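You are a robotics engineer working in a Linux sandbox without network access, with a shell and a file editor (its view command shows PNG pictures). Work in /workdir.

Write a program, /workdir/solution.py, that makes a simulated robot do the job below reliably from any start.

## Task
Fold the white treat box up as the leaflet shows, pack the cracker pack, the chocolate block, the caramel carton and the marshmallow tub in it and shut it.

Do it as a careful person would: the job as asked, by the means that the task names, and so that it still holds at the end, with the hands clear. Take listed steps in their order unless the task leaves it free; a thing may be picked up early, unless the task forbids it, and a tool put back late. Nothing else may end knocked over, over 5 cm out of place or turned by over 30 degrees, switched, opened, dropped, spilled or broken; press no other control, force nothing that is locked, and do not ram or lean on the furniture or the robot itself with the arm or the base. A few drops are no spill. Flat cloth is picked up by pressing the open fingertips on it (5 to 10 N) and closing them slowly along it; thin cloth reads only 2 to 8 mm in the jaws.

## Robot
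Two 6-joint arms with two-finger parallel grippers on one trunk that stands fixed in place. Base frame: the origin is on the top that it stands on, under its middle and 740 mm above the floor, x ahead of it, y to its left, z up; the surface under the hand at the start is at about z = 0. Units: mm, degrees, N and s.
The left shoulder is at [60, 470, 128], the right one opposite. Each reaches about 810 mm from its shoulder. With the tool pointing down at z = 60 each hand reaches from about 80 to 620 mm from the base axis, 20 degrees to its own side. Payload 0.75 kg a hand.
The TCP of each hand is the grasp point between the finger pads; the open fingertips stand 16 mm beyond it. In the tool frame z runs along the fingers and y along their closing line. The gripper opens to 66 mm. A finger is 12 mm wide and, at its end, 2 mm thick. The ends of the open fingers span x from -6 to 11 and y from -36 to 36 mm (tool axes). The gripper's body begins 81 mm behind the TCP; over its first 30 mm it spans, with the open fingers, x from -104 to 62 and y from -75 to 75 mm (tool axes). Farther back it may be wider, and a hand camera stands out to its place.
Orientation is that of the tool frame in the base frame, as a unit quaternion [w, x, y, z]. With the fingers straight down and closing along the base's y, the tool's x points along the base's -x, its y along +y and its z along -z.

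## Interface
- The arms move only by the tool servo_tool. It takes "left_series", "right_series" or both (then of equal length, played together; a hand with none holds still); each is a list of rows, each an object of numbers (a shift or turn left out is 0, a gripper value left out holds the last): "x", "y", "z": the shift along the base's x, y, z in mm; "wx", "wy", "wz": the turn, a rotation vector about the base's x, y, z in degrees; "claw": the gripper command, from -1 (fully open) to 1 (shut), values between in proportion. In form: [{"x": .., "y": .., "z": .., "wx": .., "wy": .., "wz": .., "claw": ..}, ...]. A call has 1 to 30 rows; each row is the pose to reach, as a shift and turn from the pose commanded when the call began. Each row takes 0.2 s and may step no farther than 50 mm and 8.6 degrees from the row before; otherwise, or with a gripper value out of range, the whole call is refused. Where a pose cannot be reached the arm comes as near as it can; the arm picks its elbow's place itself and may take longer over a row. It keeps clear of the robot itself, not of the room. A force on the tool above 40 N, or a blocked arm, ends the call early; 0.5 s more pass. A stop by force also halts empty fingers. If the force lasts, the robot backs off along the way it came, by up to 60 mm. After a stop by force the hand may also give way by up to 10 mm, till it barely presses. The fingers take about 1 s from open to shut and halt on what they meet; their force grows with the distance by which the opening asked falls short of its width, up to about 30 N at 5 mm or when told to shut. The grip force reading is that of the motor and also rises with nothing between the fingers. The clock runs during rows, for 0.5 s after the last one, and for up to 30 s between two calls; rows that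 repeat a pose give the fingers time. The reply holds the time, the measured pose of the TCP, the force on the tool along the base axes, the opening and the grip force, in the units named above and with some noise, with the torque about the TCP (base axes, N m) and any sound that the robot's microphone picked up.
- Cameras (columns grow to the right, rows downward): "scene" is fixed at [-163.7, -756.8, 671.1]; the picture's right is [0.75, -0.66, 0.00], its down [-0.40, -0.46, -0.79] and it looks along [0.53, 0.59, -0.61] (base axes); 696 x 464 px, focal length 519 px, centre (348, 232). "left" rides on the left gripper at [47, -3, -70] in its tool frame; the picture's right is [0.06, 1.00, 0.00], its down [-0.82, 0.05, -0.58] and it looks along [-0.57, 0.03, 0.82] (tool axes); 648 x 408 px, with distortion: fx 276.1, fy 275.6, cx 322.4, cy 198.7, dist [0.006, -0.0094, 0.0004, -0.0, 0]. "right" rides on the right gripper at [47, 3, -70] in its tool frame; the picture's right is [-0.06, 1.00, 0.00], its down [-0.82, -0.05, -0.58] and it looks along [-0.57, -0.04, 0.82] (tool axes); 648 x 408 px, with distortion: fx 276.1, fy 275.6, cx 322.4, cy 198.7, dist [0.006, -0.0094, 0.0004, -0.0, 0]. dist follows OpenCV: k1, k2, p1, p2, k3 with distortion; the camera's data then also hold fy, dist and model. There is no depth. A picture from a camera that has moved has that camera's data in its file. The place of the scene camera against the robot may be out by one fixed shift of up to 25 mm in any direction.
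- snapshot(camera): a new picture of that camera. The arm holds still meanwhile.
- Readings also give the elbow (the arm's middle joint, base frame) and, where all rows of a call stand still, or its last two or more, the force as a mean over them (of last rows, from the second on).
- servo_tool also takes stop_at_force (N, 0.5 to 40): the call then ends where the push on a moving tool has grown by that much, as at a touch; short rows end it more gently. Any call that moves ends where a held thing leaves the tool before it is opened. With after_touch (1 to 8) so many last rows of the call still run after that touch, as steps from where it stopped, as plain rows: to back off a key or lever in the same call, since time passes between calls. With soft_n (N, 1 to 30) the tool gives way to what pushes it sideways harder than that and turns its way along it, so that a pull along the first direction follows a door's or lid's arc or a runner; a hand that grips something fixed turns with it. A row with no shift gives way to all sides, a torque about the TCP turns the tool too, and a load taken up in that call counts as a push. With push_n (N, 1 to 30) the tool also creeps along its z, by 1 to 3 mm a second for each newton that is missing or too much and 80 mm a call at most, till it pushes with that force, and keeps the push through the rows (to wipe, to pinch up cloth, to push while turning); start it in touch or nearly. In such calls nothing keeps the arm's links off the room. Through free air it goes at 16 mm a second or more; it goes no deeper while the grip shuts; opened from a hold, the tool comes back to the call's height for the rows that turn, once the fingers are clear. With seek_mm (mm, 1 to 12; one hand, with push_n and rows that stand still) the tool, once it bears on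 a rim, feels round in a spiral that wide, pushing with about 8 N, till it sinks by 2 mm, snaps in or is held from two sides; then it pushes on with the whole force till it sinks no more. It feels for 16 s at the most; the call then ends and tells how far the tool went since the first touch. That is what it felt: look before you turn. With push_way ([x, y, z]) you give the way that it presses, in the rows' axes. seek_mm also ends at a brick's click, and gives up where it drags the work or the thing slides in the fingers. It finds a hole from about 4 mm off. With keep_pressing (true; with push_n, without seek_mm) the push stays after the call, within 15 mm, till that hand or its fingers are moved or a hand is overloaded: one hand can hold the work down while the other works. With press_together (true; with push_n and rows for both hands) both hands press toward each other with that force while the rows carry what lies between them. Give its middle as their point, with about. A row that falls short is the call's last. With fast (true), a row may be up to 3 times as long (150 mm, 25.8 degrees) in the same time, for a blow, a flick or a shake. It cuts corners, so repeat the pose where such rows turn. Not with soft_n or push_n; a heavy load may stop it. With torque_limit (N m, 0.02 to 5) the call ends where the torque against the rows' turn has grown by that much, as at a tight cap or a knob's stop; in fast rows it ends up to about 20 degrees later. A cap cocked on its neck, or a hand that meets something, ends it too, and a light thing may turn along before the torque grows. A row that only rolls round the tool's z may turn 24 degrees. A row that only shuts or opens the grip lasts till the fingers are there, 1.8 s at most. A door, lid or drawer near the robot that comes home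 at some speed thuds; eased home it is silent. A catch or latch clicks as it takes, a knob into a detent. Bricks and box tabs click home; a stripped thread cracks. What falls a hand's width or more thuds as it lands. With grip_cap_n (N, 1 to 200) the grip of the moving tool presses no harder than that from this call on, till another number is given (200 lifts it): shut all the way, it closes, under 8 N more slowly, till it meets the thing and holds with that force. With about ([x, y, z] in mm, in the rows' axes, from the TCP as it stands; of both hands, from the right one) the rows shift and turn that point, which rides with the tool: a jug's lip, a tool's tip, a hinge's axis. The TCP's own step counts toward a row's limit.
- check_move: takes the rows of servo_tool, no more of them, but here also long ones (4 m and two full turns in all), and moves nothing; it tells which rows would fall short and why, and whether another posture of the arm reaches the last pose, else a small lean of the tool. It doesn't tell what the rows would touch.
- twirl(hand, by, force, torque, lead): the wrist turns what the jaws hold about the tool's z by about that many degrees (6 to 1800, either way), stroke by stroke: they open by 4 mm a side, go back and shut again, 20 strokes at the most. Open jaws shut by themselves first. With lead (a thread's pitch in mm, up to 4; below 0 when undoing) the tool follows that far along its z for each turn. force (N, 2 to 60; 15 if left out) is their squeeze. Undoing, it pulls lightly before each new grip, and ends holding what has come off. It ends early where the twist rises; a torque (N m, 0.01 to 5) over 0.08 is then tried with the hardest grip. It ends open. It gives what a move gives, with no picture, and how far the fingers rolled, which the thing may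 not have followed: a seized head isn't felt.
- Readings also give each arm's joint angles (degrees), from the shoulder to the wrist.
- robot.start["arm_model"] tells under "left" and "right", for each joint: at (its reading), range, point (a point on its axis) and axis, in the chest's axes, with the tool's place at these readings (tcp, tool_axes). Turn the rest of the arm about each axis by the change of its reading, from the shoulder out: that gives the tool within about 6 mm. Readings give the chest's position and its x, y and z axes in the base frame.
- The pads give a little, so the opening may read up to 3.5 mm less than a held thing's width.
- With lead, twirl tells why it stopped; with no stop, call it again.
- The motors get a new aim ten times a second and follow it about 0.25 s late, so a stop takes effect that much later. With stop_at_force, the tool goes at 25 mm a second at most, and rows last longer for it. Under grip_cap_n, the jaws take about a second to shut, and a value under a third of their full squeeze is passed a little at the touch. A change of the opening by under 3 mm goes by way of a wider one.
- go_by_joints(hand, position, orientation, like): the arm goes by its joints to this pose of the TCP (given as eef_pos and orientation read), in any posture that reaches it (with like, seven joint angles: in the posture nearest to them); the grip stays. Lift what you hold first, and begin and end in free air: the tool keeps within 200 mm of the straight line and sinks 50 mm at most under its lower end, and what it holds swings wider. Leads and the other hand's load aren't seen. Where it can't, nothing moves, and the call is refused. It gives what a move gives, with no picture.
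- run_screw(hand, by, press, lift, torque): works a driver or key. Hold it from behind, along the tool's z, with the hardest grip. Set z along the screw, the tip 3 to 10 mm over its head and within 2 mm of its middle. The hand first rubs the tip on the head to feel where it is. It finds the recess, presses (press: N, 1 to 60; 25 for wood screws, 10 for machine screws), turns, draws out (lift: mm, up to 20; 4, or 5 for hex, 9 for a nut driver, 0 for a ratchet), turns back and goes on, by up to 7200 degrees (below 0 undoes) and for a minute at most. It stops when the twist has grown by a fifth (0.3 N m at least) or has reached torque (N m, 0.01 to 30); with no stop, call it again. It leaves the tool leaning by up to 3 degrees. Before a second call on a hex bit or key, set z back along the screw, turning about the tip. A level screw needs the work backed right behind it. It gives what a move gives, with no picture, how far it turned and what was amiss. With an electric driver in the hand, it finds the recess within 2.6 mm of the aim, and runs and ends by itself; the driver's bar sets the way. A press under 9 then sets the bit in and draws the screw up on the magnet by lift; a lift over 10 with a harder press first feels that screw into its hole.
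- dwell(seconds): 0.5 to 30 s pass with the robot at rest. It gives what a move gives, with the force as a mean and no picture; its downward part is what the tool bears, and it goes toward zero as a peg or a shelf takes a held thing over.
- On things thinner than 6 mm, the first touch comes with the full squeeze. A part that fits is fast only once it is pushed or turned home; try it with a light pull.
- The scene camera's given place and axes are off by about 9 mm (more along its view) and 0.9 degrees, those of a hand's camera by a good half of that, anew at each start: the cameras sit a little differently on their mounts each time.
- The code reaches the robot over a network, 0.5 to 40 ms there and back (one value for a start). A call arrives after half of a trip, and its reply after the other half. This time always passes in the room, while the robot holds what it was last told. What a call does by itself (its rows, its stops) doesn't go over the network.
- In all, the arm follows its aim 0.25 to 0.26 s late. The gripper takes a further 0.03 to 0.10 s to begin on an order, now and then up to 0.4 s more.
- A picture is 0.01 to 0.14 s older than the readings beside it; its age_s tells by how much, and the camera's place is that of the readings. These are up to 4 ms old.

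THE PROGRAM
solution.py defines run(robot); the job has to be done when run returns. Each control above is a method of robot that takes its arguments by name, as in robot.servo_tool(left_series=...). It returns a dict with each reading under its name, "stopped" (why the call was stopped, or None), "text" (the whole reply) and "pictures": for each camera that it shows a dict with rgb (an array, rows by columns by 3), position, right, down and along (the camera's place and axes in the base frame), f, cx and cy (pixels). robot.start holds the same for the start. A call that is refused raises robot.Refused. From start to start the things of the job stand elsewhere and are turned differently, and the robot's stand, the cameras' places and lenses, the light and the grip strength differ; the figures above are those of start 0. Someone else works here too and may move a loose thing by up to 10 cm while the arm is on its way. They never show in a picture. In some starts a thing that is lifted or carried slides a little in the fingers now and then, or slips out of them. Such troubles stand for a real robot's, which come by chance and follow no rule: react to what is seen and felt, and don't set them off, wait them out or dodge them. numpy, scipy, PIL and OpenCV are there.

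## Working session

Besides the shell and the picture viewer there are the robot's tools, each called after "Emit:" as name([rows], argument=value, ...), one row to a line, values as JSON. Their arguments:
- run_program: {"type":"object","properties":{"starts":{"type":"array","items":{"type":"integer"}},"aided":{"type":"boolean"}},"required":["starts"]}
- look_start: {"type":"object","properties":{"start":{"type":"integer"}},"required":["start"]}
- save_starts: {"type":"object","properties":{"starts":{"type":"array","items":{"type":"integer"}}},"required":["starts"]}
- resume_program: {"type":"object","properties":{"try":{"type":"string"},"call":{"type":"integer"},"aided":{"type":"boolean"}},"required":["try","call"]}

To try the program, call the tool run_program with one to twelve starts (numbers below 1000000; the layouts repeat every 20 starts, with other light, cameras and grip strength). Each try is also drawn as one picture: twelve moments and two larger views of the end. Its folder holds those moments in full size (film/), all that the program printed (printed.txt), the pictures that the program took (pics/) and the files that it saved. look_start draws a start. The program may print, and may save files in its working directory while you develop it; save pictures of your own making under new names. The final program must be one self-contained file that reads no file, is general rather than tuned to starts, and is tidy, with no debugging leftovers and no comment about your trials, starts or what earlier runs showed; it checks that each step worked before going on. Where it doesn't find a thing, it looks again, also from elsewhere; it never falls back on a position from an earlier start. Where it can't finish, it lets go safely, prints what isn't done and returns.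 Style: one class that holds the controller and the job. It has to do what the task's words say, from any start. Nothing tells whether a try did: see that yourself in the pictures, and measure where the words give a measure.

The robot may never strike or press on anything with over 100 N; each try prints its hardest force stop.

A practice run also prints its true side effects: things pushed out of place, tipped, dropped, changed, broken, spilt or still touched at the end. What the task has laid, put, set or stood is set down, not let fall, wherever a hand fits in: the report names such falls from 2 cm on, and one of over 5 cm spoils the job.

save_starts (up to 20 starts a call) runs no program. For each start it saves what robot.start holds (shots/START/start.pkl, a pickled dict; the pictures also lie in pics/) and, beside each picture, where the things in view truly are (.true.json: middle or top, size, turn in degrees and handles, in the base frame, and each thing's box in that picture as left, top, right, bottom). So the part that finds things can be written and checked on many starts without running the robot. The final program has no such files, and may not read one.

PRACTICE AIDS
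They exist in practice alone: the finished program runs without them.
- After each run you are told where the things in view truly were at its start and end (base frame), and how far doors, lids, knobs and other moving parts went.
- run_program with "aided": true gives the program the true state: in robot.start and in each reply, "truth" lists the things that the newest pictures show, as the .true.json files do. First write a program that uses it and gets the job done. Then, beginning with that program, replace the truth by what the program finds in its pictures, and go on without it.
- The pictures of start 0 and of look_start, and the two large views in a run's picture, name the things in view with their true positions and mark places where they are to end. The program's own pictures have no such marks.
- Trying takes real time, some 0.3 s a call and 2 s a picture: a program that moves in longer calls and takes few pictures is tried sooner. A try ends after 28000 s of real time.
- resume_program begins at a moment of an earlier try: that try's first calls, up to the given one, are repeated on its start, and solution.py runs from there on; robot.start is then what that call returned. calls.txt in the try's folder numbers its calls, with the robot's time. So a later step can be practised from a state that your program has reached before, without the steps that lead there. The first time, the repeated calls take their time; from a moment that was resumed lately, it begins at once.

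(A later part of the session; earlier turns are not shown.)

View /workdir/tmp/a.png

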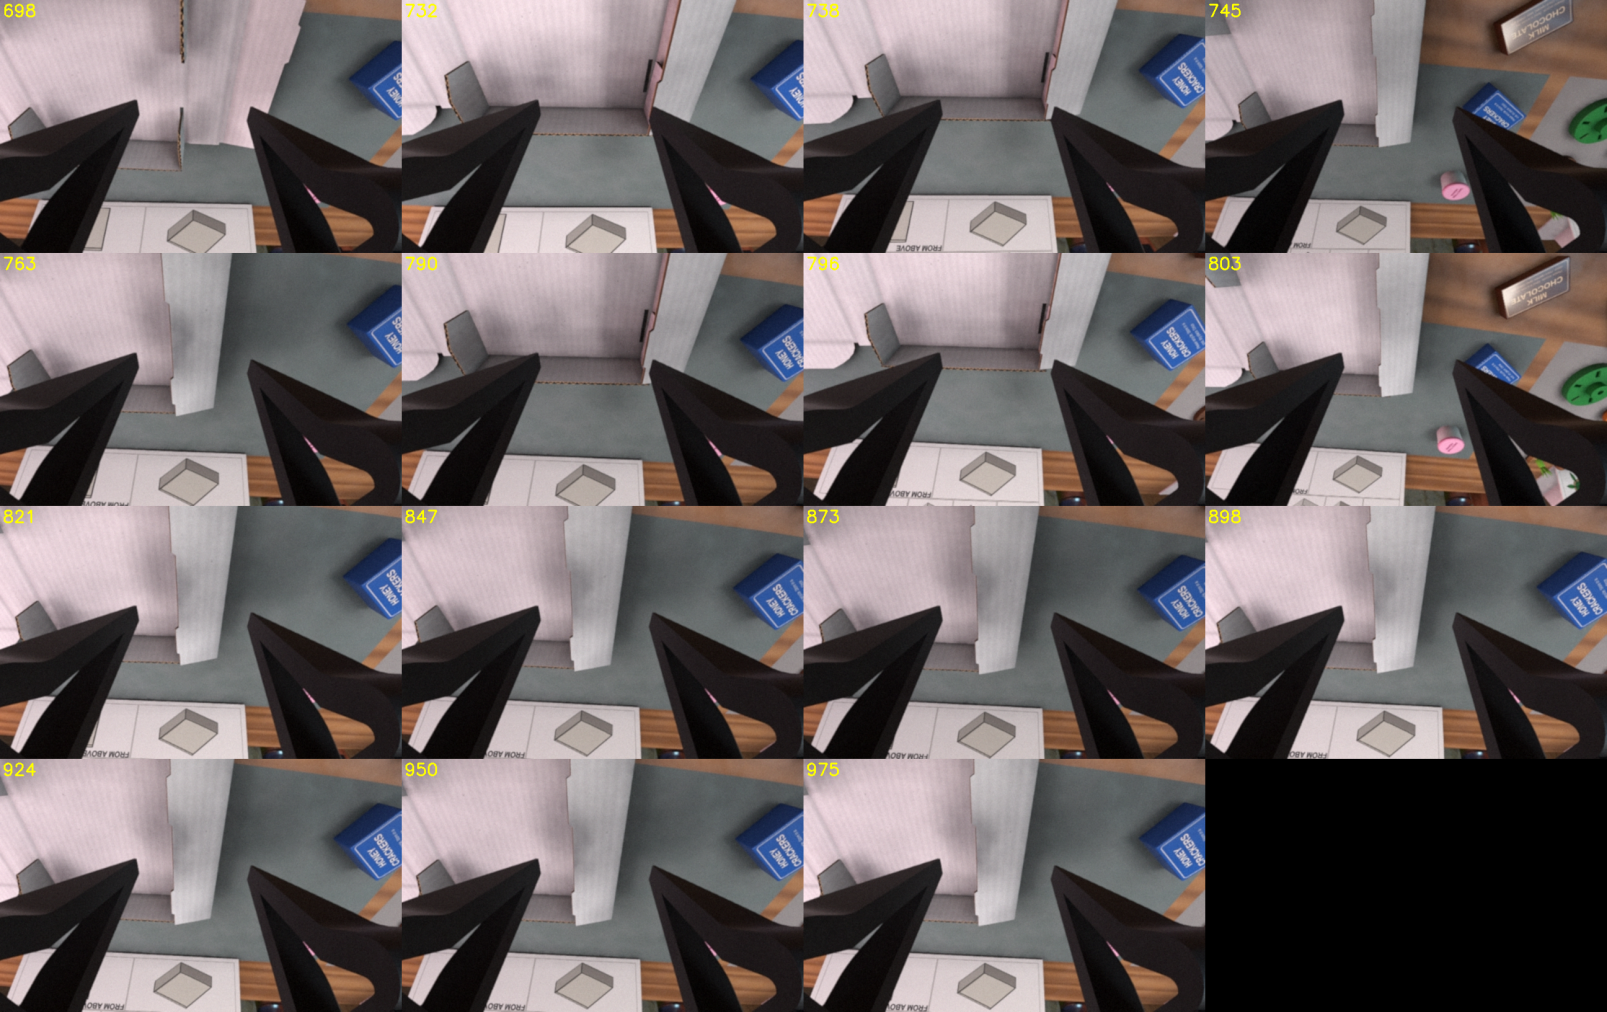

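```bash
cd /workdir/runs/079_start431; sed -n 640,730p calls.txt | awk '{printf "%s:%s:%s ",$1,$2,substr($4,1,2)}'; echo; echo; sed -n 681,722p ../080_start431/calls.txt | awk '{printf "%s:%s:%s ",$1,$2,substr($4,1,2)}'; cd /workdir/src; echo; python show.py 080_start431 688 722 l FW WT IW LFE RFE LS RS; cat replay.py
```

```text
640:1229.8:sn 641:1231.7:se 642:1231.7:sn 643:1233.7:se 644:1233.7:sn 645:1248.3:se 646:1251.8:se 647:1253.1:se 648:1255.2:se 649:1257.6:se 650:1262.3:se 651:1263.6:se 652:1265.7:se 653:1267.9:se 654:1272.0:se 655:1274.3:se 656:1279.2:se 657:1280.8:se 658:1281.9:se 659:1283.0:se 660:1284.8:se 661:1286.5:se 662:1288.3:se 663:1290.0:se 664:1292.5:se 665:1295.3:se 666:1297.4:se 667:1299.7:se 668:1301.8:se 669:1303.0:se 670:1304.5:se 671:1307.5:se 672:1310.0:se 673:1310.0:sn 674:1312.0:se 675:1312.0:sn 676:1314.0:se 677:1314.0:sn 678:1330.6:se 679:1330.6:sn 680:1332.5:se 681:1332.5:sn 682:1334.5:se 683:1334.5:sn 684:1350.9:se 685:1350.9:sn 686:1352.9:se 687:1352.9:sn 688:1354.8:se 689:1354.8:sn 690:1375.3:se 691:1376.6:se 692:1378.5:se 693:1383.2:se 694:1384.6:se 695:1386.5:se 696:1392.5:se 697:1394.2:se 698:1396.5:se 699:1398.2:se 700:1400.5:se 701:1402.9:se 702:1407.2:se 703:1407.2:sn 704:1409.2:se 705:1409.2:sn 706:1411.1:se 707:1411.1:sn 708:1427.3:se 709:1431.2:se 710:1432.5:se 711:1434.7:se 712:1440.2:se 713:1441.7:se 714:1442.8:se 715:1443.9:se 716:1445.2:se 717:1446.5:se 718:1447.8:se 719:1449.5:se 720:1452.1:se 721:1455.0:se 722:1457.1:se 723:1458.8:se 724:1459.8:se 725:1461.9:se 726:1464.3:se 727:1467.6:se 728:1470.2:se 729:1470.2:sn 730:1472.1:se 

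681:1248.5:sn 682:1251.7:se 683:1251.7:sn 684:1253.8:se 685:1253.8:sn 686:1255.8:se 687:1255.8:sn 688:1255.8:sn 689:1272.7:se 690:1276.2:se 691:1277.5:se 692:1279.6:se 693:1282.0:se 694:1286.7:se 695:1287.8:se 696:1289.9:se 697:1292.0:se 698:1296.2:se 699:1298.5:se 700:1303.4:se 701:1305.0:se 702:1306.1:se 703:1307.2:se 704:1308.3:se 705:1309.4:se 706:1310.6:se 707:1312.3:se 708:1314.8:se 709:1317.3:se 710:1319.5:se 711:1321.8:se 712:1323.9:se 713:1326.3:se 714:1329.3:se 715:1331.9:se 716:1331.9:sn 717:1333.9:se 718:1333.9:sn 719:1335.8:se 720:1335.8:sn 721:1335.9:sn 722:1352.0:se 
689 L[2.1 198.5 121.1] off[1 0 1] t-38.2 F[3 -2 2] w64.7 g0 box[241 -88 0] LS=82 RS=82 LFE=90 RFE=87 FW=0 WT=2 IW=24  
690 L[1.7 198.3 121.2] off[1 0 1] t-38.4 F[2 -2 1] w64.7 g0 LS=82 RS=82 LFE=90 RFE=87 FW=0 WT=2 IW=24  
691 L[1.6 198.4 121. ] off[1 0 1] t-38.3 F[2 -2 1] w64.7 g0 LS=82 RS=82 LFE=90 RFE=87 FW=0 WT=2 IW=24  
692 L[0.8 198.3 120.9] off[1 0 1] t-38.3 F[1 -1 0] w64.7 g0 LS=82 RS=82 LFE=90 RFE=87 FW=0 WT=2 IW=24  
693 L[-0.1 183.1 29.3] off[0 2 -1] t-38.0 F[-3 2 -2] w64.7 g0 LS=82 RS=82 LFE=90 RFE=87 FW=0 WT=2 IW=24  
694 L[2.4 72.1 105.9] off[2 0 1] t-38.3 F[-4 10 0] w64.7 g0 LS=82 RS=82 LFE=90 RFE=87 FW=70 WT=9 IW=40  
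695 L[1. 111. 94.4] off[1 -2 1] t-38.4 F[6 -9 -2] w64.7 g0 LS=82 RS=82 LFE=90 RFE=87 FW=48 WT=6 IW=31  
696 L[0.1 110.3 36.3] off[0 0 1] t-37.9 F[1 0 -2] w64.7 g0 LS=82 RS=82 LFE=90 RFE=87 FW=32 WT=3 IW=25  
697 L[-0.1 121.6 30.4] off[-1 -3 0] t-38.3 F[3 -7 -1] w2.3 g33 LS=82 RS=82 LFE=90 RFE=87 FW=50 WT=-2 IW=12  
698 L[0.3 142.7 13.6] off[0 5 -3] t19.2 F[-5 13 3] w2.3 g33 LS=82 RS=82 LFE=90 RFE=87 FW=14 WT=89 IW=13  
699 L[0.9 124. 28.5] off[0 -1 1] t-0.0 F[2 -3 -1] w45.2 g0 LS=82 RS=82 LFE=90 RFE=87 FW=32 WT=45 IW=18  
700 L[2.5 79.1 67.6] off[2 0 1] t-47.9 F[-1 5 -3] w66.1 g0 LS=82 RS=82 LFE=90 RFE=88 FW=84 WT=45 IW=18  
701 L[1.2 88.7 44.5] off[1 0 -5] t-40.9 F[-4 8 6] w37.1 g1 LS=82 RS=82 LFE=95 RFE=96 FW=82 WT=61 IW=30  
702 L[1.7 90.1 32.8] off[1 3 -12] t-29.8 F[-3 6 5] w37.1 g2 LS=91 RS=91 LFE=91 RFE=92 FW=82 WT=80 IW=41  
703 L[0.9 86.7 30.5] off[0 1 -8] t-20.6 F[-2 4 7] w35.4 g2 LS=90 RS=91 LFE=90 RFE=91 FW=83 WT=74 IW=54  
704 L[0.6 89.9 21.1] off[0 4 -12] t-11.1 F[-4 6 4] w30.2 g2 LS=90 RS=90 LFE=90 RFE=90 FW=88 WT=81 IW=71  
705 L[0.4 86.7 19.1] off[0 1 -6] t-4.2 F[-4 9 2] w26.7 g1 LS=90 RS=90 LFE=90 RFE=90 FW=88 WT=86 IW=68  
706 L[0.5 87.4 15.4] off[0 0 1] t0.1 F[-1 4 15] w19.1 g29 LS=89 RS=89 LFE=90 RFE=90 FW=90 WT=85 IW=77  
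707 L[-0.5 83.4 7.5] off[-1 -2 -1] t-0.2 F[-3 6 -4] w29.3 g2 LS=89 RS=89 LFE=89 RFE=89 FW=88 WT=85 IW=70  
708 L[-0. 92.8 8.2] off[-1 3 -2] t0.7 F[1 0 0] w8.4 g19 LS=88 RS=88 LFE=90 RFE=90 FW=90 WT=70 IW=110  
709 L[-1. 97.8 2.5] off[-2 4 -1] t0.9 F[-5 12 18] w19.4 g0 LS=88 RS=88 LFE=90 RFE=90 FW=90 WT=74 IW=106  
710 L[0.5 94.2 3.4] off[0 1 -1] t0.3 F[0 1 -2] w29.9 g0 LS=88 RS=88 LFE=90 RFE=90 FW=90 WT=74 IW=105  
711 L[1.1 90.9 100.2] off[0 -3 0] t-0.1 F[5 -12 1] w29.9 g0 LS=88 RS=88 LFE=90 RFE=90 FW=90 WT=74 IW=105  
712 L[-0.7 90.6 100.3] off[0 -3 0] t-0.3 F[4 -9 2] w29.9 g0 box[243 -87 0] LS=88 RS=88 LFE=90 RFE=90 FW=90 WT=74 IW=105  
713 L[-0.7 90.9 100.4] off[0 -3 0] t-0.3 F[4 -8 1] w29.9 g0 LS=88 RS=88 LFE=90 RFE=90 FW=90 WT=74 IW=105  
714 L[-0.8 91.1 100.6] off[0 -3 1] t-0.3 F[2 -8 1] w29.9 g0 LS=88 RS=88 LFE=90 RFE=90 FW=90 WT=74 IW=105  
715 L[-81.5 158.3 176. ] off[0 -1 1] t-0.3 F[1 0 0] w65.8 g0 LS=88 RS=88 LFE=90 RFE=90 FW=90 WT=74 IW=105  
717 L[-81. 47.2 176.5] off[0 -3 1] t-0.2 F[0 -6 1] w65.8 g0 LS=88 RS=88 LFE=90 RFE=90 FW=90 WT=74 IW=105  
719 L[-19.1 102.5 109.1] off[2 -2 -1] t-0.1 F[3 -7 -1] w65.8 g0 LS=88 RS=88 LFE=90 RFE=90 FW=90 WT=74 IW=105  
722 L[54.8 166.7 176.9] off[0 -2 2] t-0.2 F[2 -4 1] w65.8 g0 LS=88 RS=88 LFE=90 RFE=90 FW=90 WT=74 IW=105  
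# feeds a logged try to the current solution (open loop), to catch Python errors
import sys,pickle,glob,os,cv2
sys.path.insert(0,'/workdir'); d=glob.glob(f'/workdir/runs/{sys.argv[1]}*')[0]; os.chdir('/workdir/tmp'); import solution as S
L=pickle.load(open(d+'/log.pkl','rb')); F=sorted(glob.glob(d+'/pics/*.png'),key=lambda f:int(os.path.basename(f).split('_')[0])); sn=[l for l in L if l['tag']=='snap']
for l,f in zip(sn,F[len(F)-len(sn):]): l['file']=f
class R:
    Refused=KeyboardInterrupt; start=L[0]; i=0
    def nxt(s,tag):
        s.i+=1; l=L[s.i]; assert l['tag']==tag,('diverged',s.i)
        for p in l['pictures'].values(): p['rgb']=cv2.imread(l['file'])[...,::-1]
        return l
    def servo_tool(s,**k): return s.nxt('move')
    def snapshot(s,**k): return s.nxt('snap')
    def dwell(s,**k): return s.nxt('dwell')
S.run(R()); print(open('out.txt').read())
```

```bash
cd /workdir/src; python st.py 080_start431 701; cat > x11.py <<'E'
def experiment(j):
    r=j.robot; b=r.box+j.shift; R=rot(z=b[2])
    for k in range(2):
        p,T=j.pose(LEFT); g=j.reading
        j.say('box',b,'L',(p-placed(b,NO_FORCE))@R,'tilt %.1f'%np.degrees(np.arcsin(T[2,1])),'w',g['left_grip_width'],g['left_finger_force'],g['left_force'],'R',(j.pose(RIGHT)[0]-placed(b,NO_FORCE))@R,{SN[n]:r.ang(n) for n in list(TN)[:7]})
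        j.reading=r.dwell(seconds=.5); r.snapshot(camera='scene')
E
./mk.sh state.py x11.py
```

```text
(no output)
```

Emit:
resume_program(try="079_start431", call=664, aided=true)

```text
start 431: the program ran to its end; ended at 1295 s after 4 calls; force stops 0; side effects: treat box is still touched; treat box front is still touched; treat box inner is still touched; picture: runs/081_start431/film.png
truly, at the start (base frame, mm): white treat box middle [294.0, -83.0, 2.0], turned 167.0 degrees; cracker pack middle [224.0, 207.0, 15.0], turned -122.0 degrees; white treat box inside top [293.0, -85.0, 3.0], turned 167.0 degrees; chocolate block middle [102.0, 249.0, 10.0], turned -54.0 degrees; caramel carton middle [70.0, 122.0, 15.0], turned 176.0 degrees; marshmallow tub middle [399.0, 230.0, 18.0], turned 164.0 degrees; white treat box front wall middle [321.0, 35.0, 2.0], turned to -0.0 degrees (shut 90.0, open 0.0); white treat box left front ear middle [434.0, 10.0, 2.0], turned to -0.0 degrees (shut 90.0, open 0.0); white treat box wall top middle [327.0, 61.0, 2.0], turned to -0.0 degrees (shut 90.0, open 0.0); white treat box left side middle [406.0, -109.0, 2.0], turned to 0.0 degrees (shut 90.0, open 0.0); white treat box inner wall middle [333.0, 87.0, 2.0], turned to 0.0 degrees (shut 90.0, open 0.0); coconut collar middle [350.0, 440.0, 15.0], turned -90.0 degrees; top shoot middle [460.0, 477.0, 29.0], turned -90.0 degrees; box leaflet middle [587.0, -61.0, 133.0], turned -89.0 degrees; white treat box right front ear middle [209.0, 62.0, 2.0], turned to -0.0 degrees (shut 90.0, open 0.0); white treat box right side middle [181.0, -57.0, 2.0], turned to 0.0 degrees (shut 90.0, open 0.0)
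truly, at the end (base frame, mm): white treat box middle [236.0, -81.0, 3.0], turned 180.0 degrees; white treat box inside top [236.0, -82.0, 4.0], turned 180.0 degrees; chocolate block middle [102.0, 249.0, 10.0], turned -54.0 degrees; caramel carton middle [14.0, 305.0, 15.0], turned 177.0 degrees; marshmallow tub middle [399.0, 230.0, 18.0], turned 164.0 degrees; white treat box front wall middle [237.0, 16.0, 29.0], turned to 89.9 degrees (shut 90.0, open 0.0); white treat box inner wall middle [237.0, 9.0, 31.0], turned to 109.5 degrees (shut 90.0, open 0.0); white treat box wall top middle [237.0, 12.0, 53.0], turned to 70.7 degrees (shut 90.0, open 0.0); white treat box left front ear middle [300.0, 12.0, 29.0], turned to 89.6 degrees (shut 90.0, open 0.0); white treat box back wall middle [235.0, -201.0, 2.0], turned to 0.8 degrees (shut 90.0, open 0.0); white treat box left back ear middle [301.0, -174.0, 26.0], turned to 91.8 degrees (shut 90.0, open 0.0); white treat box right back ear middle [170.0, -173.0, 26.0], turned to 91.6 degrees (shut 90.0, open 0.0); white treat box left side middle [328.0, -81.0, 27.0], turned to 88.4 degrees (shut 90.0, open 0.0); white treat box right side middle [144.0, -80.0, 27.0], turned to 88.4 degrees (shut 90.0, open 0.0); white treat box lid middle [235.0, -317.0, 2.0], turned to -0.0 degrees (shut 90.0, open 0.0); white treat box left lid wing middle [340.0, -321.0, 2.0], turned to 0.2 degrees (shut 90.0, open 0.0)
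truly, parts that move: white treat box front wall turns from 90 (shut) to 0 (open) degrees: -0 at the start, -0.2 to 90.7 on the way, 89.9 at the end; white treat box left front ear turns from 90 (shut) to 0 (open) degrees: -0 at the start, -28 to 172 on the way, 89.6 at the end; white treat box wall top turns from 90 (shut) to 0 (open) degrees: -0 at the start, -0.7 to 89.5 on the way, 70.7 at the end; white treat box left side turns from 90 (shut) to 0 (open) degrees: 0 at the start, 0 to 149.2 on the way, 88.4 at the end; white treat box inner wall turns from 90 (shut) to 0 (open) degrees: 0 at the start, 0 to 109.5 on the way, 109.5 at the end; white treat box right front ear turns from 90 (shut) to 0 (open) degrees: -0 at the start, -28.6 to 172 on the way, 89.6 at the end; white treat box right side turns from 90 (shut) to 0 (open) degrees: 0 at the start, 0 to 149 on the way, 88.4 at the end; white treat box lid turns from 90 (shut) to 0 (open) degrees: 0 at the start, -0.1 to 0.1 on the way, -0 at the end
```

```bash
cd /workdir; cat runs/081*/out.txt
```

```text
701 box [241.4 -87.5  -0.1] L [-0.9 96.3  6.3] tilt 0.6 w 8.1 28.1 [-0.9, 2.6, -0.1] R [ -4.2 -30.4   8.5] {'LS': 82.1, 'RS': 81.9, 'LFE': 94.9, 'RFE': 95.7, 'FW': 81.7, 'WT': 60.7, 'IW': 30.2}
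703 box [241.4 -87.5  -0.1] L [-1.  96.4  6.7] tilt 0.6 w 8.1 28.1 [-0.8, 2.2, -0.2] R [ -4.3 -30.2   8.7] {'LS': 88.4, 'RS': 88.4, 'LFE': 89.6, 'RFE': 89.6, 'FW': 89.9, 'WT': 70.7, 'IW': 109.5}
```

```bash
cd /workdir/src; cat > x11.py <<'E'
def setup(j):
    r=j.robot; r.snapshot(camera='scene'); j.box=r.box+j.shift
    for h in HANDS: j.rebase(h)
    # restore commands as they were
    for h,F in ((RIGHT,-20*UP),(LEFT,vec(0,3,2))):
        q=j.joints(h); j.command[h]=j.forward(h,q+j.give(h,q,F))[:2]; g=j.goal[h]; j.goal[h]=(g[0],g[1],20 if h==RIGHT else 0,F)
    orig=j.move_both
    def mb(ways,**k):
        try: orig(ways,**k)
        finally:
            b=r.box+j.shift; p,T=j.pose(LEFT); g=j.reading
            j.say('L',(p-placed(b,NO_FORCE))@rot(z=b[2]),'w',g['left_grip_width'],'g',g['left_finger_force'],np.round(g['left_force']),'lift',r.th['white treat box front wall']['pivot'][2],*[r.ang(n) for n in ('front wall','wall top','inner wall')])
    j.move_both=mb
def bias(j,dz,dy=0):
    at=j.at; j.at=lambda x,y,z,*a,**k: at(x,y+dy,z+dz,*a,**k)
def experiment(j):
    setup(j); variant(j)
E
cat > v.sh <<'E'
#!/bin/bash
cd /workdir/src; cat $(ls -d ../runs/* | tail -1)/out.txt; printf "def variant(j):\n    $1\n" > x12.py; ./mk.sh state.py x11.py x12.py
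E
chmod +x v.sh; ./v.sh "bias(j,-2); j.move(LEFT, j.at(0, 94, 4, DOWN, 0, (0, 3, -18)),step=2, jaw=5, slippery=True, grip_cap_n=13,settle=0); j.move(LEFT, j.at(0, 94, 4, DOWN, 20),step=2, jaw=5, slippery=True); j.let_go()"; grep -n "def let_go" -A16 *.py | head -30
```

```text
701 box [241.4 -87.5  -0.1] L [-0.9 96.3  6.3] tilt 0.6 w 8.1 28.1 [-0.9, 2.6, -0.1] R [ -4.2 -30.4   8.5] {'LS': 82.1, 'RS': 81.9, 'LFE': 94.9, 'RFE': 95.7, 'FW': 81.7, 'WT': 60.7, 'IW': 30.2}
703 box [241.4 -87.5  -0.1] L [-1.  96.4  6.7] tilt 0.6 w 8.1 28.1 [-0.8, 2.2, -0.2] R [ -4.3 -30.2   8.7] {'LS': 88.4, 'RS': 88.4, 'LFE': 89.6, 'RFE': 89.6, 'FW': 89.9, 'WT': 70.7, 'IW': 109.5}
d_treats.py:235:    def let_go(self):
d_treats.py-236-        """Sets down what is held, eases the fingers open and lifts both hands clear."""
d_treats.py-237-        if self.held:
d_treats.py-238-            hand, name = self.held
d_treats.py-239-            tip, tool = self.goal[hand][:2]
d_treats.py-240-            self.treats[name] = vec(tip[0], tip[1], atan2(-tool[0, 1], tool[1, 1]))
d_treats.py-241-            low = vec(tip[0], tip[1], self.grip_pose(name, tip, 0)[0][2] - 1)
d_treats.py-242-            with suppress(InterruptedError):
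d_treats.py-243-                if self.holding():
d_treats.py-244-                    self.move(hand, (low, tool, 0), step=5, settle=3)
d_treats.py-245-            self.held = None
d_treats.py-246-        for hand in HANDS:
d_treats.py-247-            tip, tool = self.goal[hand][:2]
d_treats.py-248-            if tip[2] < 100:
d_treats.py-249-                self.move(hand, (tip, tool, min(self.opening(hand) + 11, OPEN), NO_FORCE), jaw=OPEN,
d_treats.py-250-                          settle=4, slippery=True, grip_cap_n=200)
d_treats.py-251-                self.move(hand, (vec(tip[0], tip[1], 100), tool), step=15, slippery=True)
```

Emit:
resume_program(try="079_start431", call=664, aided=true)

```text
start 431: the program crashed; ended at 1293 s after 1 calls; force stops 0; side effects: treat box is still touched; treat box front is still touched; treat box inner is still touched; picture: runs/082_start431/film.png
truly, at the start (base frame, mm): white treat box middle [294.0, -83.0, 2.0], turned 167.0 degrees; cracker pack middle [224.0, 207.0, 15.0], turned -122.0 degrees; white treat box inside top [293.0, -85.0, 3.0], turned 167.0 degrees; chocolate block middle [102.0, 249.0, 10.0], turned -54.0 degrees; caramel carton middle [70.0, 122.0, 15.0], turned 176.0 degrees; marshmallow tub middle [399.0, 230.0, 18.0], turned 164.0 degrees; white treat box front wall middle [321.0, 35.0, 2.0], turned to -0.0 degrees (shut 90.0, open 0.0); white treat box left front ear middle [434.0, 10.0, 2.0], turned to -0.0 degrees (shut 90.0, open 0.0); white treat box wall top middle [327.0, 61.0, 2.0], turned to -0.0 degrees (shut 90.0, open 0.0); white treat box left side middle [406.0, -109.0, 2.0], turned to 0.0 degrees (shut 90.0, open 0.0); white treat box inner wall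 middle [333.0, 87.0, 2.0], turned to 0.0 degrees (shut 90.0, open 0.0); coconut collar middle [350.0, 440.0, 15.0], turned -90.0 degrees; top shoot middle [460.0, 477.0, 29.0], turned -90.0 degrees; box leaflet middle [587.0, -61.0, 133.0], turned -89.0 degrees; white treat box right front ear middle [209.0, 62.0, 2.0], turned to -0.0 degrees (shut 90.0, open 0.0); white treat box right side middle [181.0, -57.0, 2.0], turned to 0.0 degrees (shut 90.0, open 0.0)
truly, at the end (base frame, mm): white treat box middle [236.0, -81.0, 3.0], turned 180.0 degrees; white treat box inside top [236.0, -82.0, 4.0], turned 180.0 degrees; chocolate block middle [102.0, 249.0, 10.0], turned -54.0 degrees; caramel carton middle [14.0, 305.0, 15.0], turned 177.0 degrees; marshmallow tub middle [399.0, 230.0, 18.0], turned 164.0 degrees; white treat box front wall middle [237.0, 16.0, 28.0], turned to 89.9 degrees (shut 90.0, open 0.0); white treat box inner wall middle [237.0, 9.0, 30.0], turned to 109.5 degrees (shut 90.0, open 0.0); white treat box wall top middle [237.0, 12.0, 53.0], turned to 70.7 degrees (shut 90.0, open 0.0); white treat box back wall middle [235.0, -201.0, 2.0], turned to 0.7 degrees (shut 90.0, open 0.0); white treat box left back ear middle [301.0, -174.0, 26.0], turned to 91.8 degrees (shut 90.0, open 0.0); white treat box right back ear middle [170.0, -173.0, 26.0], turned to 91.6 degrees (shut 90.0, open 0.0); white treat box left side middle [328.0, -82.0, 27.0], turned to 88.4 degrees (shut 90.0, open 0.0); white treat box right side middle [144.0, -80.0, 27.0], turned to 88.4 degrees (shut 90.0, open 0.0); white treat box lid middle [235.0, -317.0, 2.0], turned to -0.0 degrees (shut 90.0, open 0.0); white treat box left lid wing middle [340.0, -321.0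, 2.0], turned to 0.2 degrees (shut 90.0, open 0.0); white treat box right lid wing middle [129.0, -320.0, 2.0], turned to 0.2 degrees (shut 90.0, open 0.0)
truly, parts that move: white treat box front wall turns from 90 (shut) to 0 (open) degrees: -0 at the start, -0 to 89.9 on the way, 89.9 at the end; white treat box left front ear turns from 90 (shut) to 0 (open) degrees: -0 at the start, -0 to -0 on the way, -0 at the end; white treat box wall top turns from 90 (shut) to 0 (open) degrees: -0 at the start, -0 to 70.7 on the way, 70.7 at the end; white treat box left side turns from 90 (shut) to 0 (open) degrees: 0 at the start, 0 to 88.4 on the way, 88.4 at the end; white treat box inner wall turns from 90 (shut) to 0 (open) degrees: 0 at the start, 0 to 109.5 on the way, 109.5 at the end; white treat box right front ear turns from 90 (shut) to 0 (open) degrees: -0 at the start, -0 to -0 on the way, -0 at the end; white treat box right side turns from 90 (shut) to 0 (open) degrees: 0 at the start, 0 to 88.4 on the way, 88.4 at the end; white treat box back wall turns from 90 (shut) to 0 (open) degrees: 0.7 at the start, 0.7 to 0.7 on the way, 0.7 at the end
Traceback (most recent call last):
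  File "solution.py", line 1569, in run
    finally: j.robot.before(); pickle.dump(j.robot.log,open('log.pkl','wb'))
             ~~~~~~~~~~~~~~^^
  File "solution.py", line 1497, in before
    j=s.job; s.log[-1]['state']=pickle.dumps(({k:v for k,v in vars(j).items() if k not in('robot','reading','rim','card_map','sightings')and(k!='spots' or s.n<260)},s.n,s.th,s.box)); s.n+=1
                                ~~~~~~~~~~~~^^^^^^^^^^^^^^^^^^^^^^^^^^^^^^^^^^^^^^^^^^^^^^^^^^^^^^^^^^^^^^^^^^^^^^^^^^^^^^^^^^^^^^^^^^^^^^^^^^^^^^^^^^^^^^^^^^^^^^^^^^^^^^^^^^^^^^^^^
AttributeError: Can't get local object 'setup.<locals>.mb'
```

```bash
cd /workdir/src; ./v.sh "bias(j,4); j.pinch_front(); j.let_go()"
```

```text
702 L [ 2.4 92.6  6.3] w 8.1 g 28.1 [-1.  3. -0.] lift 4.0 89.9 70.7 109.5
702 , 94, 4, DOWN, 0, (0, 3, -18)),step=2, jaw=5, slippery=True, grip_cap_n=13,settle=0); j.move(LEFT, j.at(0, 94, 4, DOWN, 20),step=2, jaw=5, slippery=True); j.let_go()
  File "solution.py", line 320, in move
    self.move_both({hand: waypoints}, **options)
  File "solution.py", line 1579, in mb
    try: orig(ways,**k)
  File "solution.py", line 1512, in move_both
    try: super().move_both(ways,**k)
  File "solution.py", line 304, in move_both
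    self.reading = self.robot.servo_tool(**series, **options)
  File "solution.py", line 1499, in servo_tool
    s.before(); r=s.keep('move',s.r.servo_tool(**k))
  File "solution.py", line 1497, in before
    j=s.job; s.log[-1]['state']=pickle.dumps(({k:v for k,v in vars(j).items() if k not in('robot','reading','rim','card_map','sightings')and(k!='spots' or s.n<260)},s.n,s.th,s.box)); s.n+=1
AttributeError: Can't get local object 'setup.<locals>.mb'
```

```bash
cd /workdir/src; sed -i 's/j.move_both=mb/Dev.move_both=staticmethod(mb)/; s/j.at=lambda x,y,z,\*a,\*\*k: at(x,y+dy,z+dz,\*a,\*\*k)/Dev.at=staticmethod(lambda x,y,z,*a,**k: at(x,y+dy,z+dz,*a,**k))/' x11.py; ./v.sh "bias(j,-2); j.move(LEFT, j.at(0, 94, 4, DOWN, 0, (0, 3, -18)), j.at(0, 94, 4, DOWN, 20),step=2, jaw=5, slippery=True, grip_cap_n=13); j.let_go()" >/dev/null
```

```text
(no output)
```

Emit:
resume_program(try="079_start431", call=664, aided=true)

```text
start 431: the program ran to its end; ended at 1304 s after 6 calls; force stops 0; side effects: none; picture: runs/083_start431/film.png
truly, at the start (base frame, mm): white treat box middle [294.0, -83.0, 2.0], turned 167.0 degrees; cracker pack middle [224.0, 207.0, 15.0], turned -122.0 degrees; white treat box inside top [293.0, -85.0, 3.0], turned 167.0 degrees; chocolate block middle [102.0, 249.0, 10.0], turned -54.0 degrees; caramel carton middle [70.0, 122.0, 15.0], turned 176.0 degrees; marshmallow tub middle [399.0, 230.0, 18.0], turned 164.0 degrees; white treat box front wall middle [321.0, 35.0, 2.0], turned to -0.0 degrees (shut 90.0, open 0.0); white treat box left front ear middle [434.0, 10.0, 2.0], turned to -0.0 degrees (shut 90.0, open 0.0); white treat box wall top middle [327.0, 61.0, 2.0], turned to -0.0 degrees (shut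 90.0, open 0.0); white treat box left side middle [406.0, -109.0, 2.0], turned to 0.0 degrees (shut 90.0, open 0.0); white treat box inner wall middle [333.0, 87.0, 2.0], turned to 0.0 degrees (shut 90.0, open 0.0); coconut collar middle [350.0, 440.0, 15.0], turned -90.0 degrees; top shoot middle [460.0, 477.0, 29.0], turned -90.0 degrees; box leaflet middle [587.0, -61.0, 133.0], turned -89.0 degrees; white treat box right front ear middle [209.0, 62.0, 2.0], turned to -0.0 degrees (shut 90.0, open 0.0); white treat box right side middle [181.0, -57.0, 2.0], turned to 0.0 degrees (shut 90.0, open 0.0)
truly, at the end (base frame, mm): white treat box middle [236.0, -84.0, 2.0], turned 180.0 degrees; cracker pack middle [220.0, 245.0, 15.0], turned -122.0 degrees; white treat box inside top [236.0, -86.0, 3.0], turned 180.0 degrees; chocolate block middle [102.0, 249.0, 10.0], turned -54.0 degrees; caramel carton middle [14.0, 305.0, 15.0], turned 177.0 degrees; marshmallow tub middle [399.0, 230.0, 18.0], turned 164.0 degrees; white treat box wall top middle [236.0, 10.0, 51.0], turned to 72.2 degrees (shut 90.0, open 0.0); white treat box inner wall middle [236.0, 6.0, 28.0], turned to 106.5 degrees (shut 90.0, open 0.0); white treat box front wall middle [236.0, 13.0, 26.0], turned to 89.7 degrees (shut 90.0, open 0.0); white treat box right front ear middle [173.0, 10.0, 26.0], turned to 89.6 degrees (shut 90.0, open 0.0); white treat box left front ear middle [299.0, 9.0, 26.0], turned to 89.6 degrees (shut 90.0, open 0.0); white treat box left back ear middle [301.0, -176.0, 26.0], turned to 91.7 degrees (shut 90.0, open 0.0); white treat box left side middle [328.0, -84.0, 26.0], turned to 88.4 degrees (shut 90.0, open 0.0); white treat box right back ear middle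 [170.0, -176.0, 26.0], turned to 91.5 degrees (shut 90.0, open 0.0); white treat box right side middle [143.0, -84.0, 26.0], turned to 88.4 degrees (shut 90.0, open 0.0); white treat box back wall middle [235.0, -205.0, 2.0], turned to 0.0 degrees (shut 90.0, open 0.0)
truly, parts that move: white treat box front wall turns from 90 (shut) to 0 (open) degrees: -0 at the start, -0 to 89.9 on the way, 89.7 at the end; white treat box left front ear turns from 90 (shut) to 0 (open) degrees: -0 at the start, -0 to 89.6 on the way, 89.6 at the end; white treat box wall top turns from 90 (shut) to 0 (open) degrees: -0 at the start, -0 to 72.2 on the way, 72.2 at the end; white treat box left side turns from 90 (shut) to 0 (open) degrees: 0 at the start, 0 to 88.4 on the way, 88.4 at the end; white treat box inner wall turns from 90 (shut) to 0 (open) degrees: 0 at the start, 0 to 109.5 on the way, 106.5 at the end; white treat box right front ear turns from 90 (shut) to 0 (open) degrees: -0 at the start, -0 to 89.6 on the way, 89.6 at the end; white treat box right side turns from 90 (shut) to 0 (open) degrees: 0 at the start, 0 to 88.4 on the way, 88.4 at the end; white treat box back wall turns from 90 (shut) to 0 (open) degrees: 0.7 at the start, -0 to 0.7 on the way, 0 at the end
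```

```bash
cd /workdir/src; ./v.sh "bias(j,4); j.pinch_front(); j.let_go()"
```

```text
703 L [ 2.3 96.   2.4] w 19.1 g 0.0 [-1.  6. 18.] lift 2.0 89.7 72.2 106.5
704 L [ 0.2 97.4  3.9] w 29.9 g 0.0 [-1.  4. -1.] lift 2.0 89.7 72.2 106.5
705 L [  0.1  95.  102.5] w 29.9 g 0.1 [ 1. -4.  0.] lift 2.0 89.7 72.2 106.5
706 L [  1.1  95.1 102.7] w 29.9 g 0.1 [ 2. -4. -1.] lift 2.0 89.7 72.2 106.5
707 L [  1.1  95.  103. ] w 29.9 g 0.0 [ 2. -3.  1.] lift 2.0 89.7 72.2 106.5
```

Emit:
resume_program(try="079_start431", call=664, aided=true)

```text
start 431: the program ran to its end; ended at 1310 s after 8 calls; force stops 0; side effects: treat box front is still touched; treat box inner is still touched; picture: runs/084_start431/film.png
truly, at the start (base frame, mm): white treat box middle [294.0, -83.0, 2.0], turned 167.0 degrees; cracker pack middle [224.0, 207.0, 15.0], turned -122.0 degrees; white treat box inside top [293.0, -85.0, 3.0], turned 167.0 degrees; chocolate block middle [102.0, 249.0, 10.0], turned -54.0 degrees; caramel carton middle [70.0, 122.0, 15.0], turned 176.0 degrees; marshmallow tub middle [399.0, 230.0, 18.0], turned 164.0 degrees; white treat box front wall middle [321.0, 35.0, 2.0], turned to -0.0 degrees (shut 90.0, open 0.0); white treat box left front ear middle [434.0, 10.0, 2.0], turned to -0.0 degrees (shut 90.0, open 0.0); white treat box wall top middle [327.0, 61.0, 2.0], turned to -0.0 degrees (shut 90.0, open 0.0); white treat box left side middle [406.0, -109.0, 2.0], turned to 0.0 degrees (shut 90.0, open 0.0); white treat box inner wall middle [333.0, 87.0, 2.0], turned to 0.0 degrees (shut 90.0, open 0.0); coconut collar middle [350.0, 440.0, 15.0], turned -90.0 degrees; top shoot middle [460.0, 477.0, 29.0], turned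 -90.0 degrees; box leaflet middle [587.0, -61.0, 133.0], turned -89.0 degrees; white treat box right front ear middle [209.0, 62.0, 2.0], turned to -0.0 degrees (shut 90.0, open 0.0); white treat box right side middle [181.0, -57.0, 2.0], turned to 0.0 degrees (shut 90.0, open 0.0)
truly, at the end (base frame, mm): white treat box middle [239.0, -58.0, 49.0], turned -179.0 degrees; cracker pack middle [220.0, 245.0, 15.0], turned -122.0 degrees; white treat box inside top [239.0, -60.0, 50.0], turned -179.0 degrees; chocolate block middle [102.0, 249.0, 10.0], turned -54.0 degrees; caramel carton middle [14.0, 305.0, 15.0], turned 177.0 degrees; marshmallow tub middle [399.0, 230.0, 18.0], turned 164.0 degrees; white treat box inner wall middle [238.0, 12.0, 118.0], turned to 107.6 degrees (shut 90.0, open 0.0); white treat box front wall middle [237.0, 34.0, 101.0], turned to 75.3 degrees (shut 90.0, open 0.0); white treat box wall top middle [237.0, 32.0, 129.0], turned to 16.1 degrees (shut 90.0, open 0.0); white treat box left front ear middle [300.0, 26.0, 100.0], turned to 88.7 degrees (shut 90.0, open 0.0); white treat box left back ear middle [306.0, -152.0, 46.0], turned to 91.4 degrees (shut 90.0, open 0.0); white treat box right back ear middle [177.0, -155.0, 46.0], turned to 91.2 degrees (shut 90.0, open 0.0); white treat box left side middle [331.0, -63.0, 73.0], turned to 89.7 degrees (shut 90.0, open 0.0); white treat box right side middle [148.0, -67.0, 72.0], turned to 89.7 degrees (shut 90.0, open 0.0); white treat box back wall middle [242.0, -174.0, 19.0], turned to 9.6 degrees (shut 90.0, open 0.0); white treat box lid middle [245.0, -289.0, 10.0], turned to 3.6 degrees (shut 90.0, open 0.0)
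truly, parts that move: white treat box front wall turns from 90 (shut) to 0 (open) degrees: -0 at the start, -0 to 89.9 on the way, 75.3 at the end; white treat box left front ear turns from 90 (shut) to 0 (open) degrees: -0 at the start, -0 to 88.7 on the way, 88.7 at the end; white treat box wall top turns from 90 (shut) to 0 (open) degrees: -0 at the start, -0 to 71.3 on the way, 16.1 at the end; white treat box left side turns from 90 (shut) to 0 (open) degrees: 0 at the start, 0 to 89.7 on the way, 89.7 at the end; white treat box inner wall turns from 90 (shut) to 0 (open) degrees: 0 at the start, 0 to 109.5 on the way, 107.6 at the end; white treat box right front ear turns from 90 (shut) to 0 (open) degrees: -0 at the start, -0 to -0 on the way, -0 at the end; white treat box right side turns from 90 (shut) to 0 (open) degrees: 0 at the start, 0 to 89.7 on the way, 89.7 at the end; white treat box back wall turns from 90 (shut) to 0 (open) degrees: 0.7 at the start, -0 to 21.2 on the way, 9.6 at the end
```

```bash
cd /workdir/src; ./v.sh "bias(j,10); j.pinch_front(); j.let_go()"
```

```text
703 L [-0.  83.8 15.4] w 28.7 g 0.0 [ 4. -6.  1.] lift 2.0 89.8 71.1 107.6
704 L [-0.5 92.6 15.3] w 8.4 g 26.6 [ 2. -7.  0.] lift 3.0 89.9 71.3 108.8
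705 L [-1.9 94.8  2.6] w 19.4 g 0.0 [-3.  9. 11.] lift 2.0 89.8 69.6 108.5
706 L [-1.4 82.5  4.7] w 30.7 g 2.2 [-1.  3. -0.] lift 3.0 87.2 63.2 86.4
707 L [-0.5 67.2 88.3] w 43.5 g 33.0 [  4. -11.  -9.] lift 72.0 73.3 25.1 95.4
708 L [-0.5 68.2 88.6] w 42.6 g 33.3 [ 4. -8. -6.] lift 73.0 73.5 21.8 99.7
709 L [-0.8 72.  93.6] w 40.6 g 32.7 [ 3. -5. -4.] lift 77.0 75.3 16.1 107.6
```

```bash
cd /workdir/src; python show.py 080_start431 690 712 r | cut -c1-110; python show.py 084_start431 700 712 r| cut -c1-110;  python show.py 080_start420 749 772 r | cut -c1-110 | sed -n '2,5p;17,20p'; python sc.py 084:700:s; python - <<'E'
from load import *
L=pickle.load(open(glob.glob('/workdir/runs/084*')[0]+'/log.pkl','rb')); print({k:L[0][k] for k in L[0] if k.startswith('right')})
L=pickle.load(open(glob.glob('/workdir/runs/080_start431')[0]+'/log.pkl','rb')); l=[l for l in L if l['n']==708][0]; print({k:l[k] for k in l if k.startswith('right')})
E
```

```text
690 R[1.3 -33.2 36.7] off[1 2 5] t-0.7 F[1 0 2] w20.0 g0 box[241 -88 0]  
691 R[-0.3 -33.6 18.9] off[-1 2 1] t-0.2 F[-1 -2 -2] w20.0 g0  
692 R[1. -35.4 7.4] off[0 0 1] t-0.0 F[-2 0 16] w20.3 g1  
693 R[1. -35.4 7.4] off[0 0 1] t-0.0 F[-2 -2 17] w20.3 g0  
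694 R[1. -35.4 7.4] off[0 0 1] t-0.0 F[-2 -2 19] w20.3 g0  
695 R[1. -35.4 7.4] off[0 0 1] t-0.0 F[-2 -2 19] w20.3 g0  
696 R[1. -35.4 7.4] off[0 0 1] t-0.0 F[-1 0 18] w20.3 g0  
697 R[1. -35.3 7.5] off[0 0 1] t-0.0 F[-2 -1 17] w20.3 g0  
698 R[1. -35.2 7.4] off[0 0 1] t0.1 F[-1 -2 19] w20.3 g0  
699 R[0.8 -35.2 7.4] off[0 0 1] t0.2 F[-2 -1 20] w20.3 g0  
700 R[0.8 -35.2 7.4] off[0 0 1] t0.2 F[-1 -2 20] w20.3 g0  
701 R[0.8 -35.2 7.4] off[0 0 1] t0.2 F[-2 -1 18] w20.3 g0  
702 R[0.8 -35.2 7.4] off[0 0 1] t0.2 F[-1 -1 18] w20.3 g0  
703 R[0.8 -35.2 7.4] off[0 0 1] t0.2 F[-2 -1 18] w20.3 g0  
704 R[0.8 -35.2 7.4] off[0 0 1] t0.2 F[-1 0 18] w20.3 g0  
705 R[0.8 -35.2 7.4] off[0 0 1] t0.2 F[-1 0 18] w20.3 g0  
706 R[0.8 -35.2 7.4] off[0 0 1] t0.2 F[-1 -2 18] w20.3 g0  
707 R[0.8 -35.2 7.4] off[0 0 1] t0.2 F[-1 0 19] w20.3 g0  
708 R[1.1 -35.3 7.4] off[0 0 1] t0.2 F[-1 -1 21] w20.3 g0  
709 R[1.1 -35.3 7.4] off[0 0 1] t0.2 F[0 -1 19] w20.3 g0  
710 R[1.1 -35.3 7.4] off[0 0 1] t0.2 F[-1 -1 20] w20.3 g0  
711 R[1.1 -35.3 7.4] off[0 0 1] t0.2 F[-1 -1 20] w20.3 g1  
712 R[-0.7 -35.4 8.1] off[0 0 2] t0.1 F[-1 -2 -1] w31.3 g0 box[243 -87 0]  
701 R[0.3 -34.2 8.5] off[-5 5 2] t-0.1 F[0 1 3] w20.3 g0 box[237 -84 -1]  
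703 R[0.2 -34.3 8.4] off[0 0 0] t-0.2 F[1 0 1] w20.3 g0  
704 R[-0.3 -29.8 8.5] off[0 0 0] t-0.1 F[1 2 0] w20.3 g0 box[237 -88 -1]  
705 R[-0.2 -37.3 8.3] off[-1 0 0] t-0.1 F[0 0 0] w20.3 g0 box[237 -81 -1]  
706 R[-1. -47.6 8.3] off[0 0 0] t-0.1 F[-1 -1 2] w20.3 g0 box[238 -70 -1]  
707 R[-0.1 -53.4 19.4] off[1 7 11] t-0.1 F[-2 0 10] w20.3 g0 box[237 -57 1]  
708 R[5.1 -54.5 21.4] off[7 7 13] t-1.1 F[0 -4 -2] w31.3 g0  
709 R[3.6 -46. 118.1] off[7 11 18] t-1.4 F[2 3 2] w31.3 g0 box[240 -61 1]  
750 R[1.4 -35.2 34.9] off[1 0 3] t-0.4 F[0 0 2] w20.1 g0  
751 R[2.1 -37.6 16.6] off[2 -2 -2] t-0.2 F[-1 2 -5] w20.1 g0  
752 R[1.9 -36.5 7.9] off[2 -1 1] t0.0 F[0 -5 20] w20.1 g0  
753 R[1.9 -36.4 8. ] off[2 -1 2] t-0.1 F[3 -3 18] w20.1 g1  
765 R[2.1 -36.8 8.1] off[2 0 2] t0.0 F[1 -2 17] w20.1 g0  
766 R[2.1 -36.6 8.1] off[2 0 2] t0.0 F[0 -1 19] w20.1 g0  
767 R[1.8 -36.7 8.1] off[1 0 2] t-0.0 F[0 -1 16] w20.1 g0 box[240 -95 0]  
768 R[2. -36.7 8.1] off[1 0 2] t0.0 F[0 -2 20] w20.1 g0  
{'right_eef_pos': [238.1, -125.1, 22.2], 'right_orientation': [-0.226, 0.674, -0.673, -0.206], 'right_force': [0.2, 0.6, 2.8], 'right_torque': [0.0, 0.05, 0.12], 'right_grip_width': 20.3, 'right_finger_force': 0.0, 'right_joint angles': [53.0, 7.4, 0.0, 133.5, 66.9, 20.9, -97.4], 'right_elbow': [119.1, -391.8, 418.0]}
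{'right_eef_pos': [243.7, -130.1, 21.1], 'right_orientation': [-0.221, 0.681, -0.666, -0.209], 'right_force': [-1.0, -1.1, 20.9], 'right_torque': [-0.01, -0.05, 0.04], 'right_grip_width': 20.3, 'right_finger_force': 0.3, 'right_joint angles': [51.0, 7.8, 0.0, 133.1, 65.8, 23.0, -98.8], 'right_elbow': [122.9, -392.9, 417.1]}
```

View /workdir/tmp/a.png

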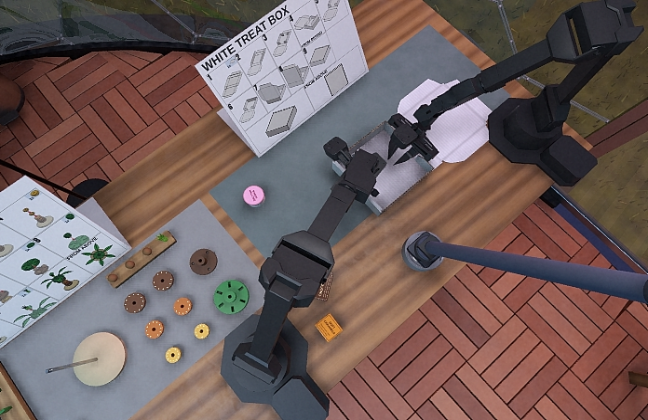

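```bash
cd /workdir/src; python - <<'E'
from load import *
L=pickle.load(open(glob.glob('/workdir/runs/081*')[0]+'/log.pkl','rb')); print({k:L[0][k] for k in L[0] if k.startswith('right_f') or k=='stopped'})
for d in sorted(glob.glob('/workdir/runs/080*')+glob.glob('/workdir/runs/078*')+glob.glob('/workdir/runs/07[3-7]*')):
    if not os.path.exists(d+'/log.pkl'): continue
    L=[l for l in pickle.load(open(d+'/log.pkl','rb')) if l['tag']=='move']
    prev=None
    for l in L:
        st=pickle.loads(l['state'])[0]; l['goal']=st['goal']; l['k']=st.get('k')
        if prev:
            for h in HANDS:
                g0,g1=prev['goal'][h],l['goal'][h]
                if g1[3][2]<-9 and np.allclose(g0[0],g1[0]) and np.allclose(g0[3],g1[3]):
                    f0,f1=prev[h+'_force'][2],l[h+'_force'][2]
                    if l['stopped'] or f0-f1>7: print(d[-12:],l['n'],'k',l['k'],h,g1[3][2],f0,f1,(l['stopped'] or '')[:90])
        prev=l
E
```

```text
{'stopped': None, 'right_force': [0.2, 0.6, 2.8], 'right_finger_force': 0.0}
073_start342 539 k 6 right -14.0 24.0 1.9 stopped in row 24 (left hand): the held thing left the tool; the commanded pose is now the
073_start350 782 k 13 left -14.0 21.7 2.3 stopped in row 24 (right hand): the held thing left the tool; the commanded pose is now th
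073_start351 1052 k 17 left -12.0 16.1 8.2 
073_start355 654 k 9 right -20.0 21.7 2.4 stopped in row 7 (left hand): the force on the tool passed its limit at 40 N (the readings
076_start361 568 k 8 left -14.0 15.2 3.2 stopped in row 24 (right hand): the held thing left the tool; the commanded pose is now th
076_start361 595 k 9 right -14.0 24.3 1.8 stopped in row 24 (left hand): the held thing left the tool; the commanded pose is now the
076_start364 923 k 15 left -12.0 11.2 2.6 stopped in row 4 (right hand): the held thing left the tool; the commanded pose is now the
078_start400 566 k 6 right -14.0 31.2 22.9 
078_start400 760 k 11 right -20.0 19.2 1.1 stopped in row 3 (left hand): the held thing left the tool; the commanded pose is now the 
078_start401 732 k 11 right -20.0 18.4 1.2 stopped in row 3 (left hand): the held thing left the tool; the commanded pose is now the 
078_start402 620 k 8 left -14.0 20.7 1.4 stopped in row 24 (right hand): the held thing left the tool; the commanded pose is now th
078_start402 743 k 11 right -20.0 19.1 0.1 stopped in row 7 (left hand): the force on the tool passed its limit at 40 N (the readings
078_start405 856 k 9 left -14.0 22.4 1.3 stopped in row 10 (right hand): the force on the tool passed its limit at 42 N (the readin
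078_start407 716 k 11 right -20.0 17.8 1.7 stopped in row 3 (left hand): the held thing left the tool; the commanded pose is now the 
078_start412 718 k 11 right -20.0 20.9 1.0 stopped in row 3 (left hand): the held thing left the tool; the commanded pose is now the 
078_start413 778 k 11 right -20.0 21.4 4.2 stopped in row 7 (left hand): the force on the tool passed its limit at 40 N (the readings
080_start420 594 k 7 right -11.0 18.8 1.7 stopped in row 24 (left hand): the held thing left the tool; the commanded pose is now the
```

```bash
cd /workdir/src; cat ed.py; python - <<'E'
from ed import *
sub('b_arm.py','''            for hand in ways if stop else ():
                self.rebase(hand)
            if stop and not (slippery and "left the tool" in stop):
                raise InterruptedError(stop)
''','''            if stop:
                holds = {hand: [self.goal[hand]] for hand in HANDS
                         if hand not in ways and self.goal[hand][3].any()}
                for hand in HANDS:
                    self.rebase(hand)
                if not (slippery and "left the tool" in stop):
                    raise InterruptedError(stop)
                if holds:
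                    self.move_both(holds)
''')
sub('b_arm.py','''A stop raises InterruptedError, but for the
        card leaving the jaws in a slippery move."""''','''A stop slackens both arms and raises
        InterruptedError. If only the card left the jaws in a slippery move, the other hand takes
        up its push again and the move goes on."""''')
sub('f_fold.py','''                          step=2, jaw=5, slippery=True, grip_cap_n=13)
                break
''','''                          step=2, jaw=5, slippery=True, grip_cap_n=13)
                break
        self.move(LEFT, self.at(0, 93, 8, DOWN, 20, NO_FORCE), self.at(0, 93, 10, DOWN, OPEN),
                  slippery=True)
''')
E
./v.sh "g=j.goal[RIGHT]; j.rebase(RIGHT); j.move(RIGHT,j.at(0,-35,6.4,g[1],20,-20*UP)); j.say(j.reading['right_force']); bias(j,4); j.pinch_front(); j.let_go()" > /dev/null
```

```text
def sub(f,a,b,cnt=1):
    s=open(f).read(); assert a in s,(f,a); open(f,'w').write(s.replace(a,b,cnt))
def between(f,a,b,new):
    s=open(f).read(); i=s.index(a); j=s.index(b,i) if b else len(s); open(f,'w').write(s[:i]+new+s[j:])
```

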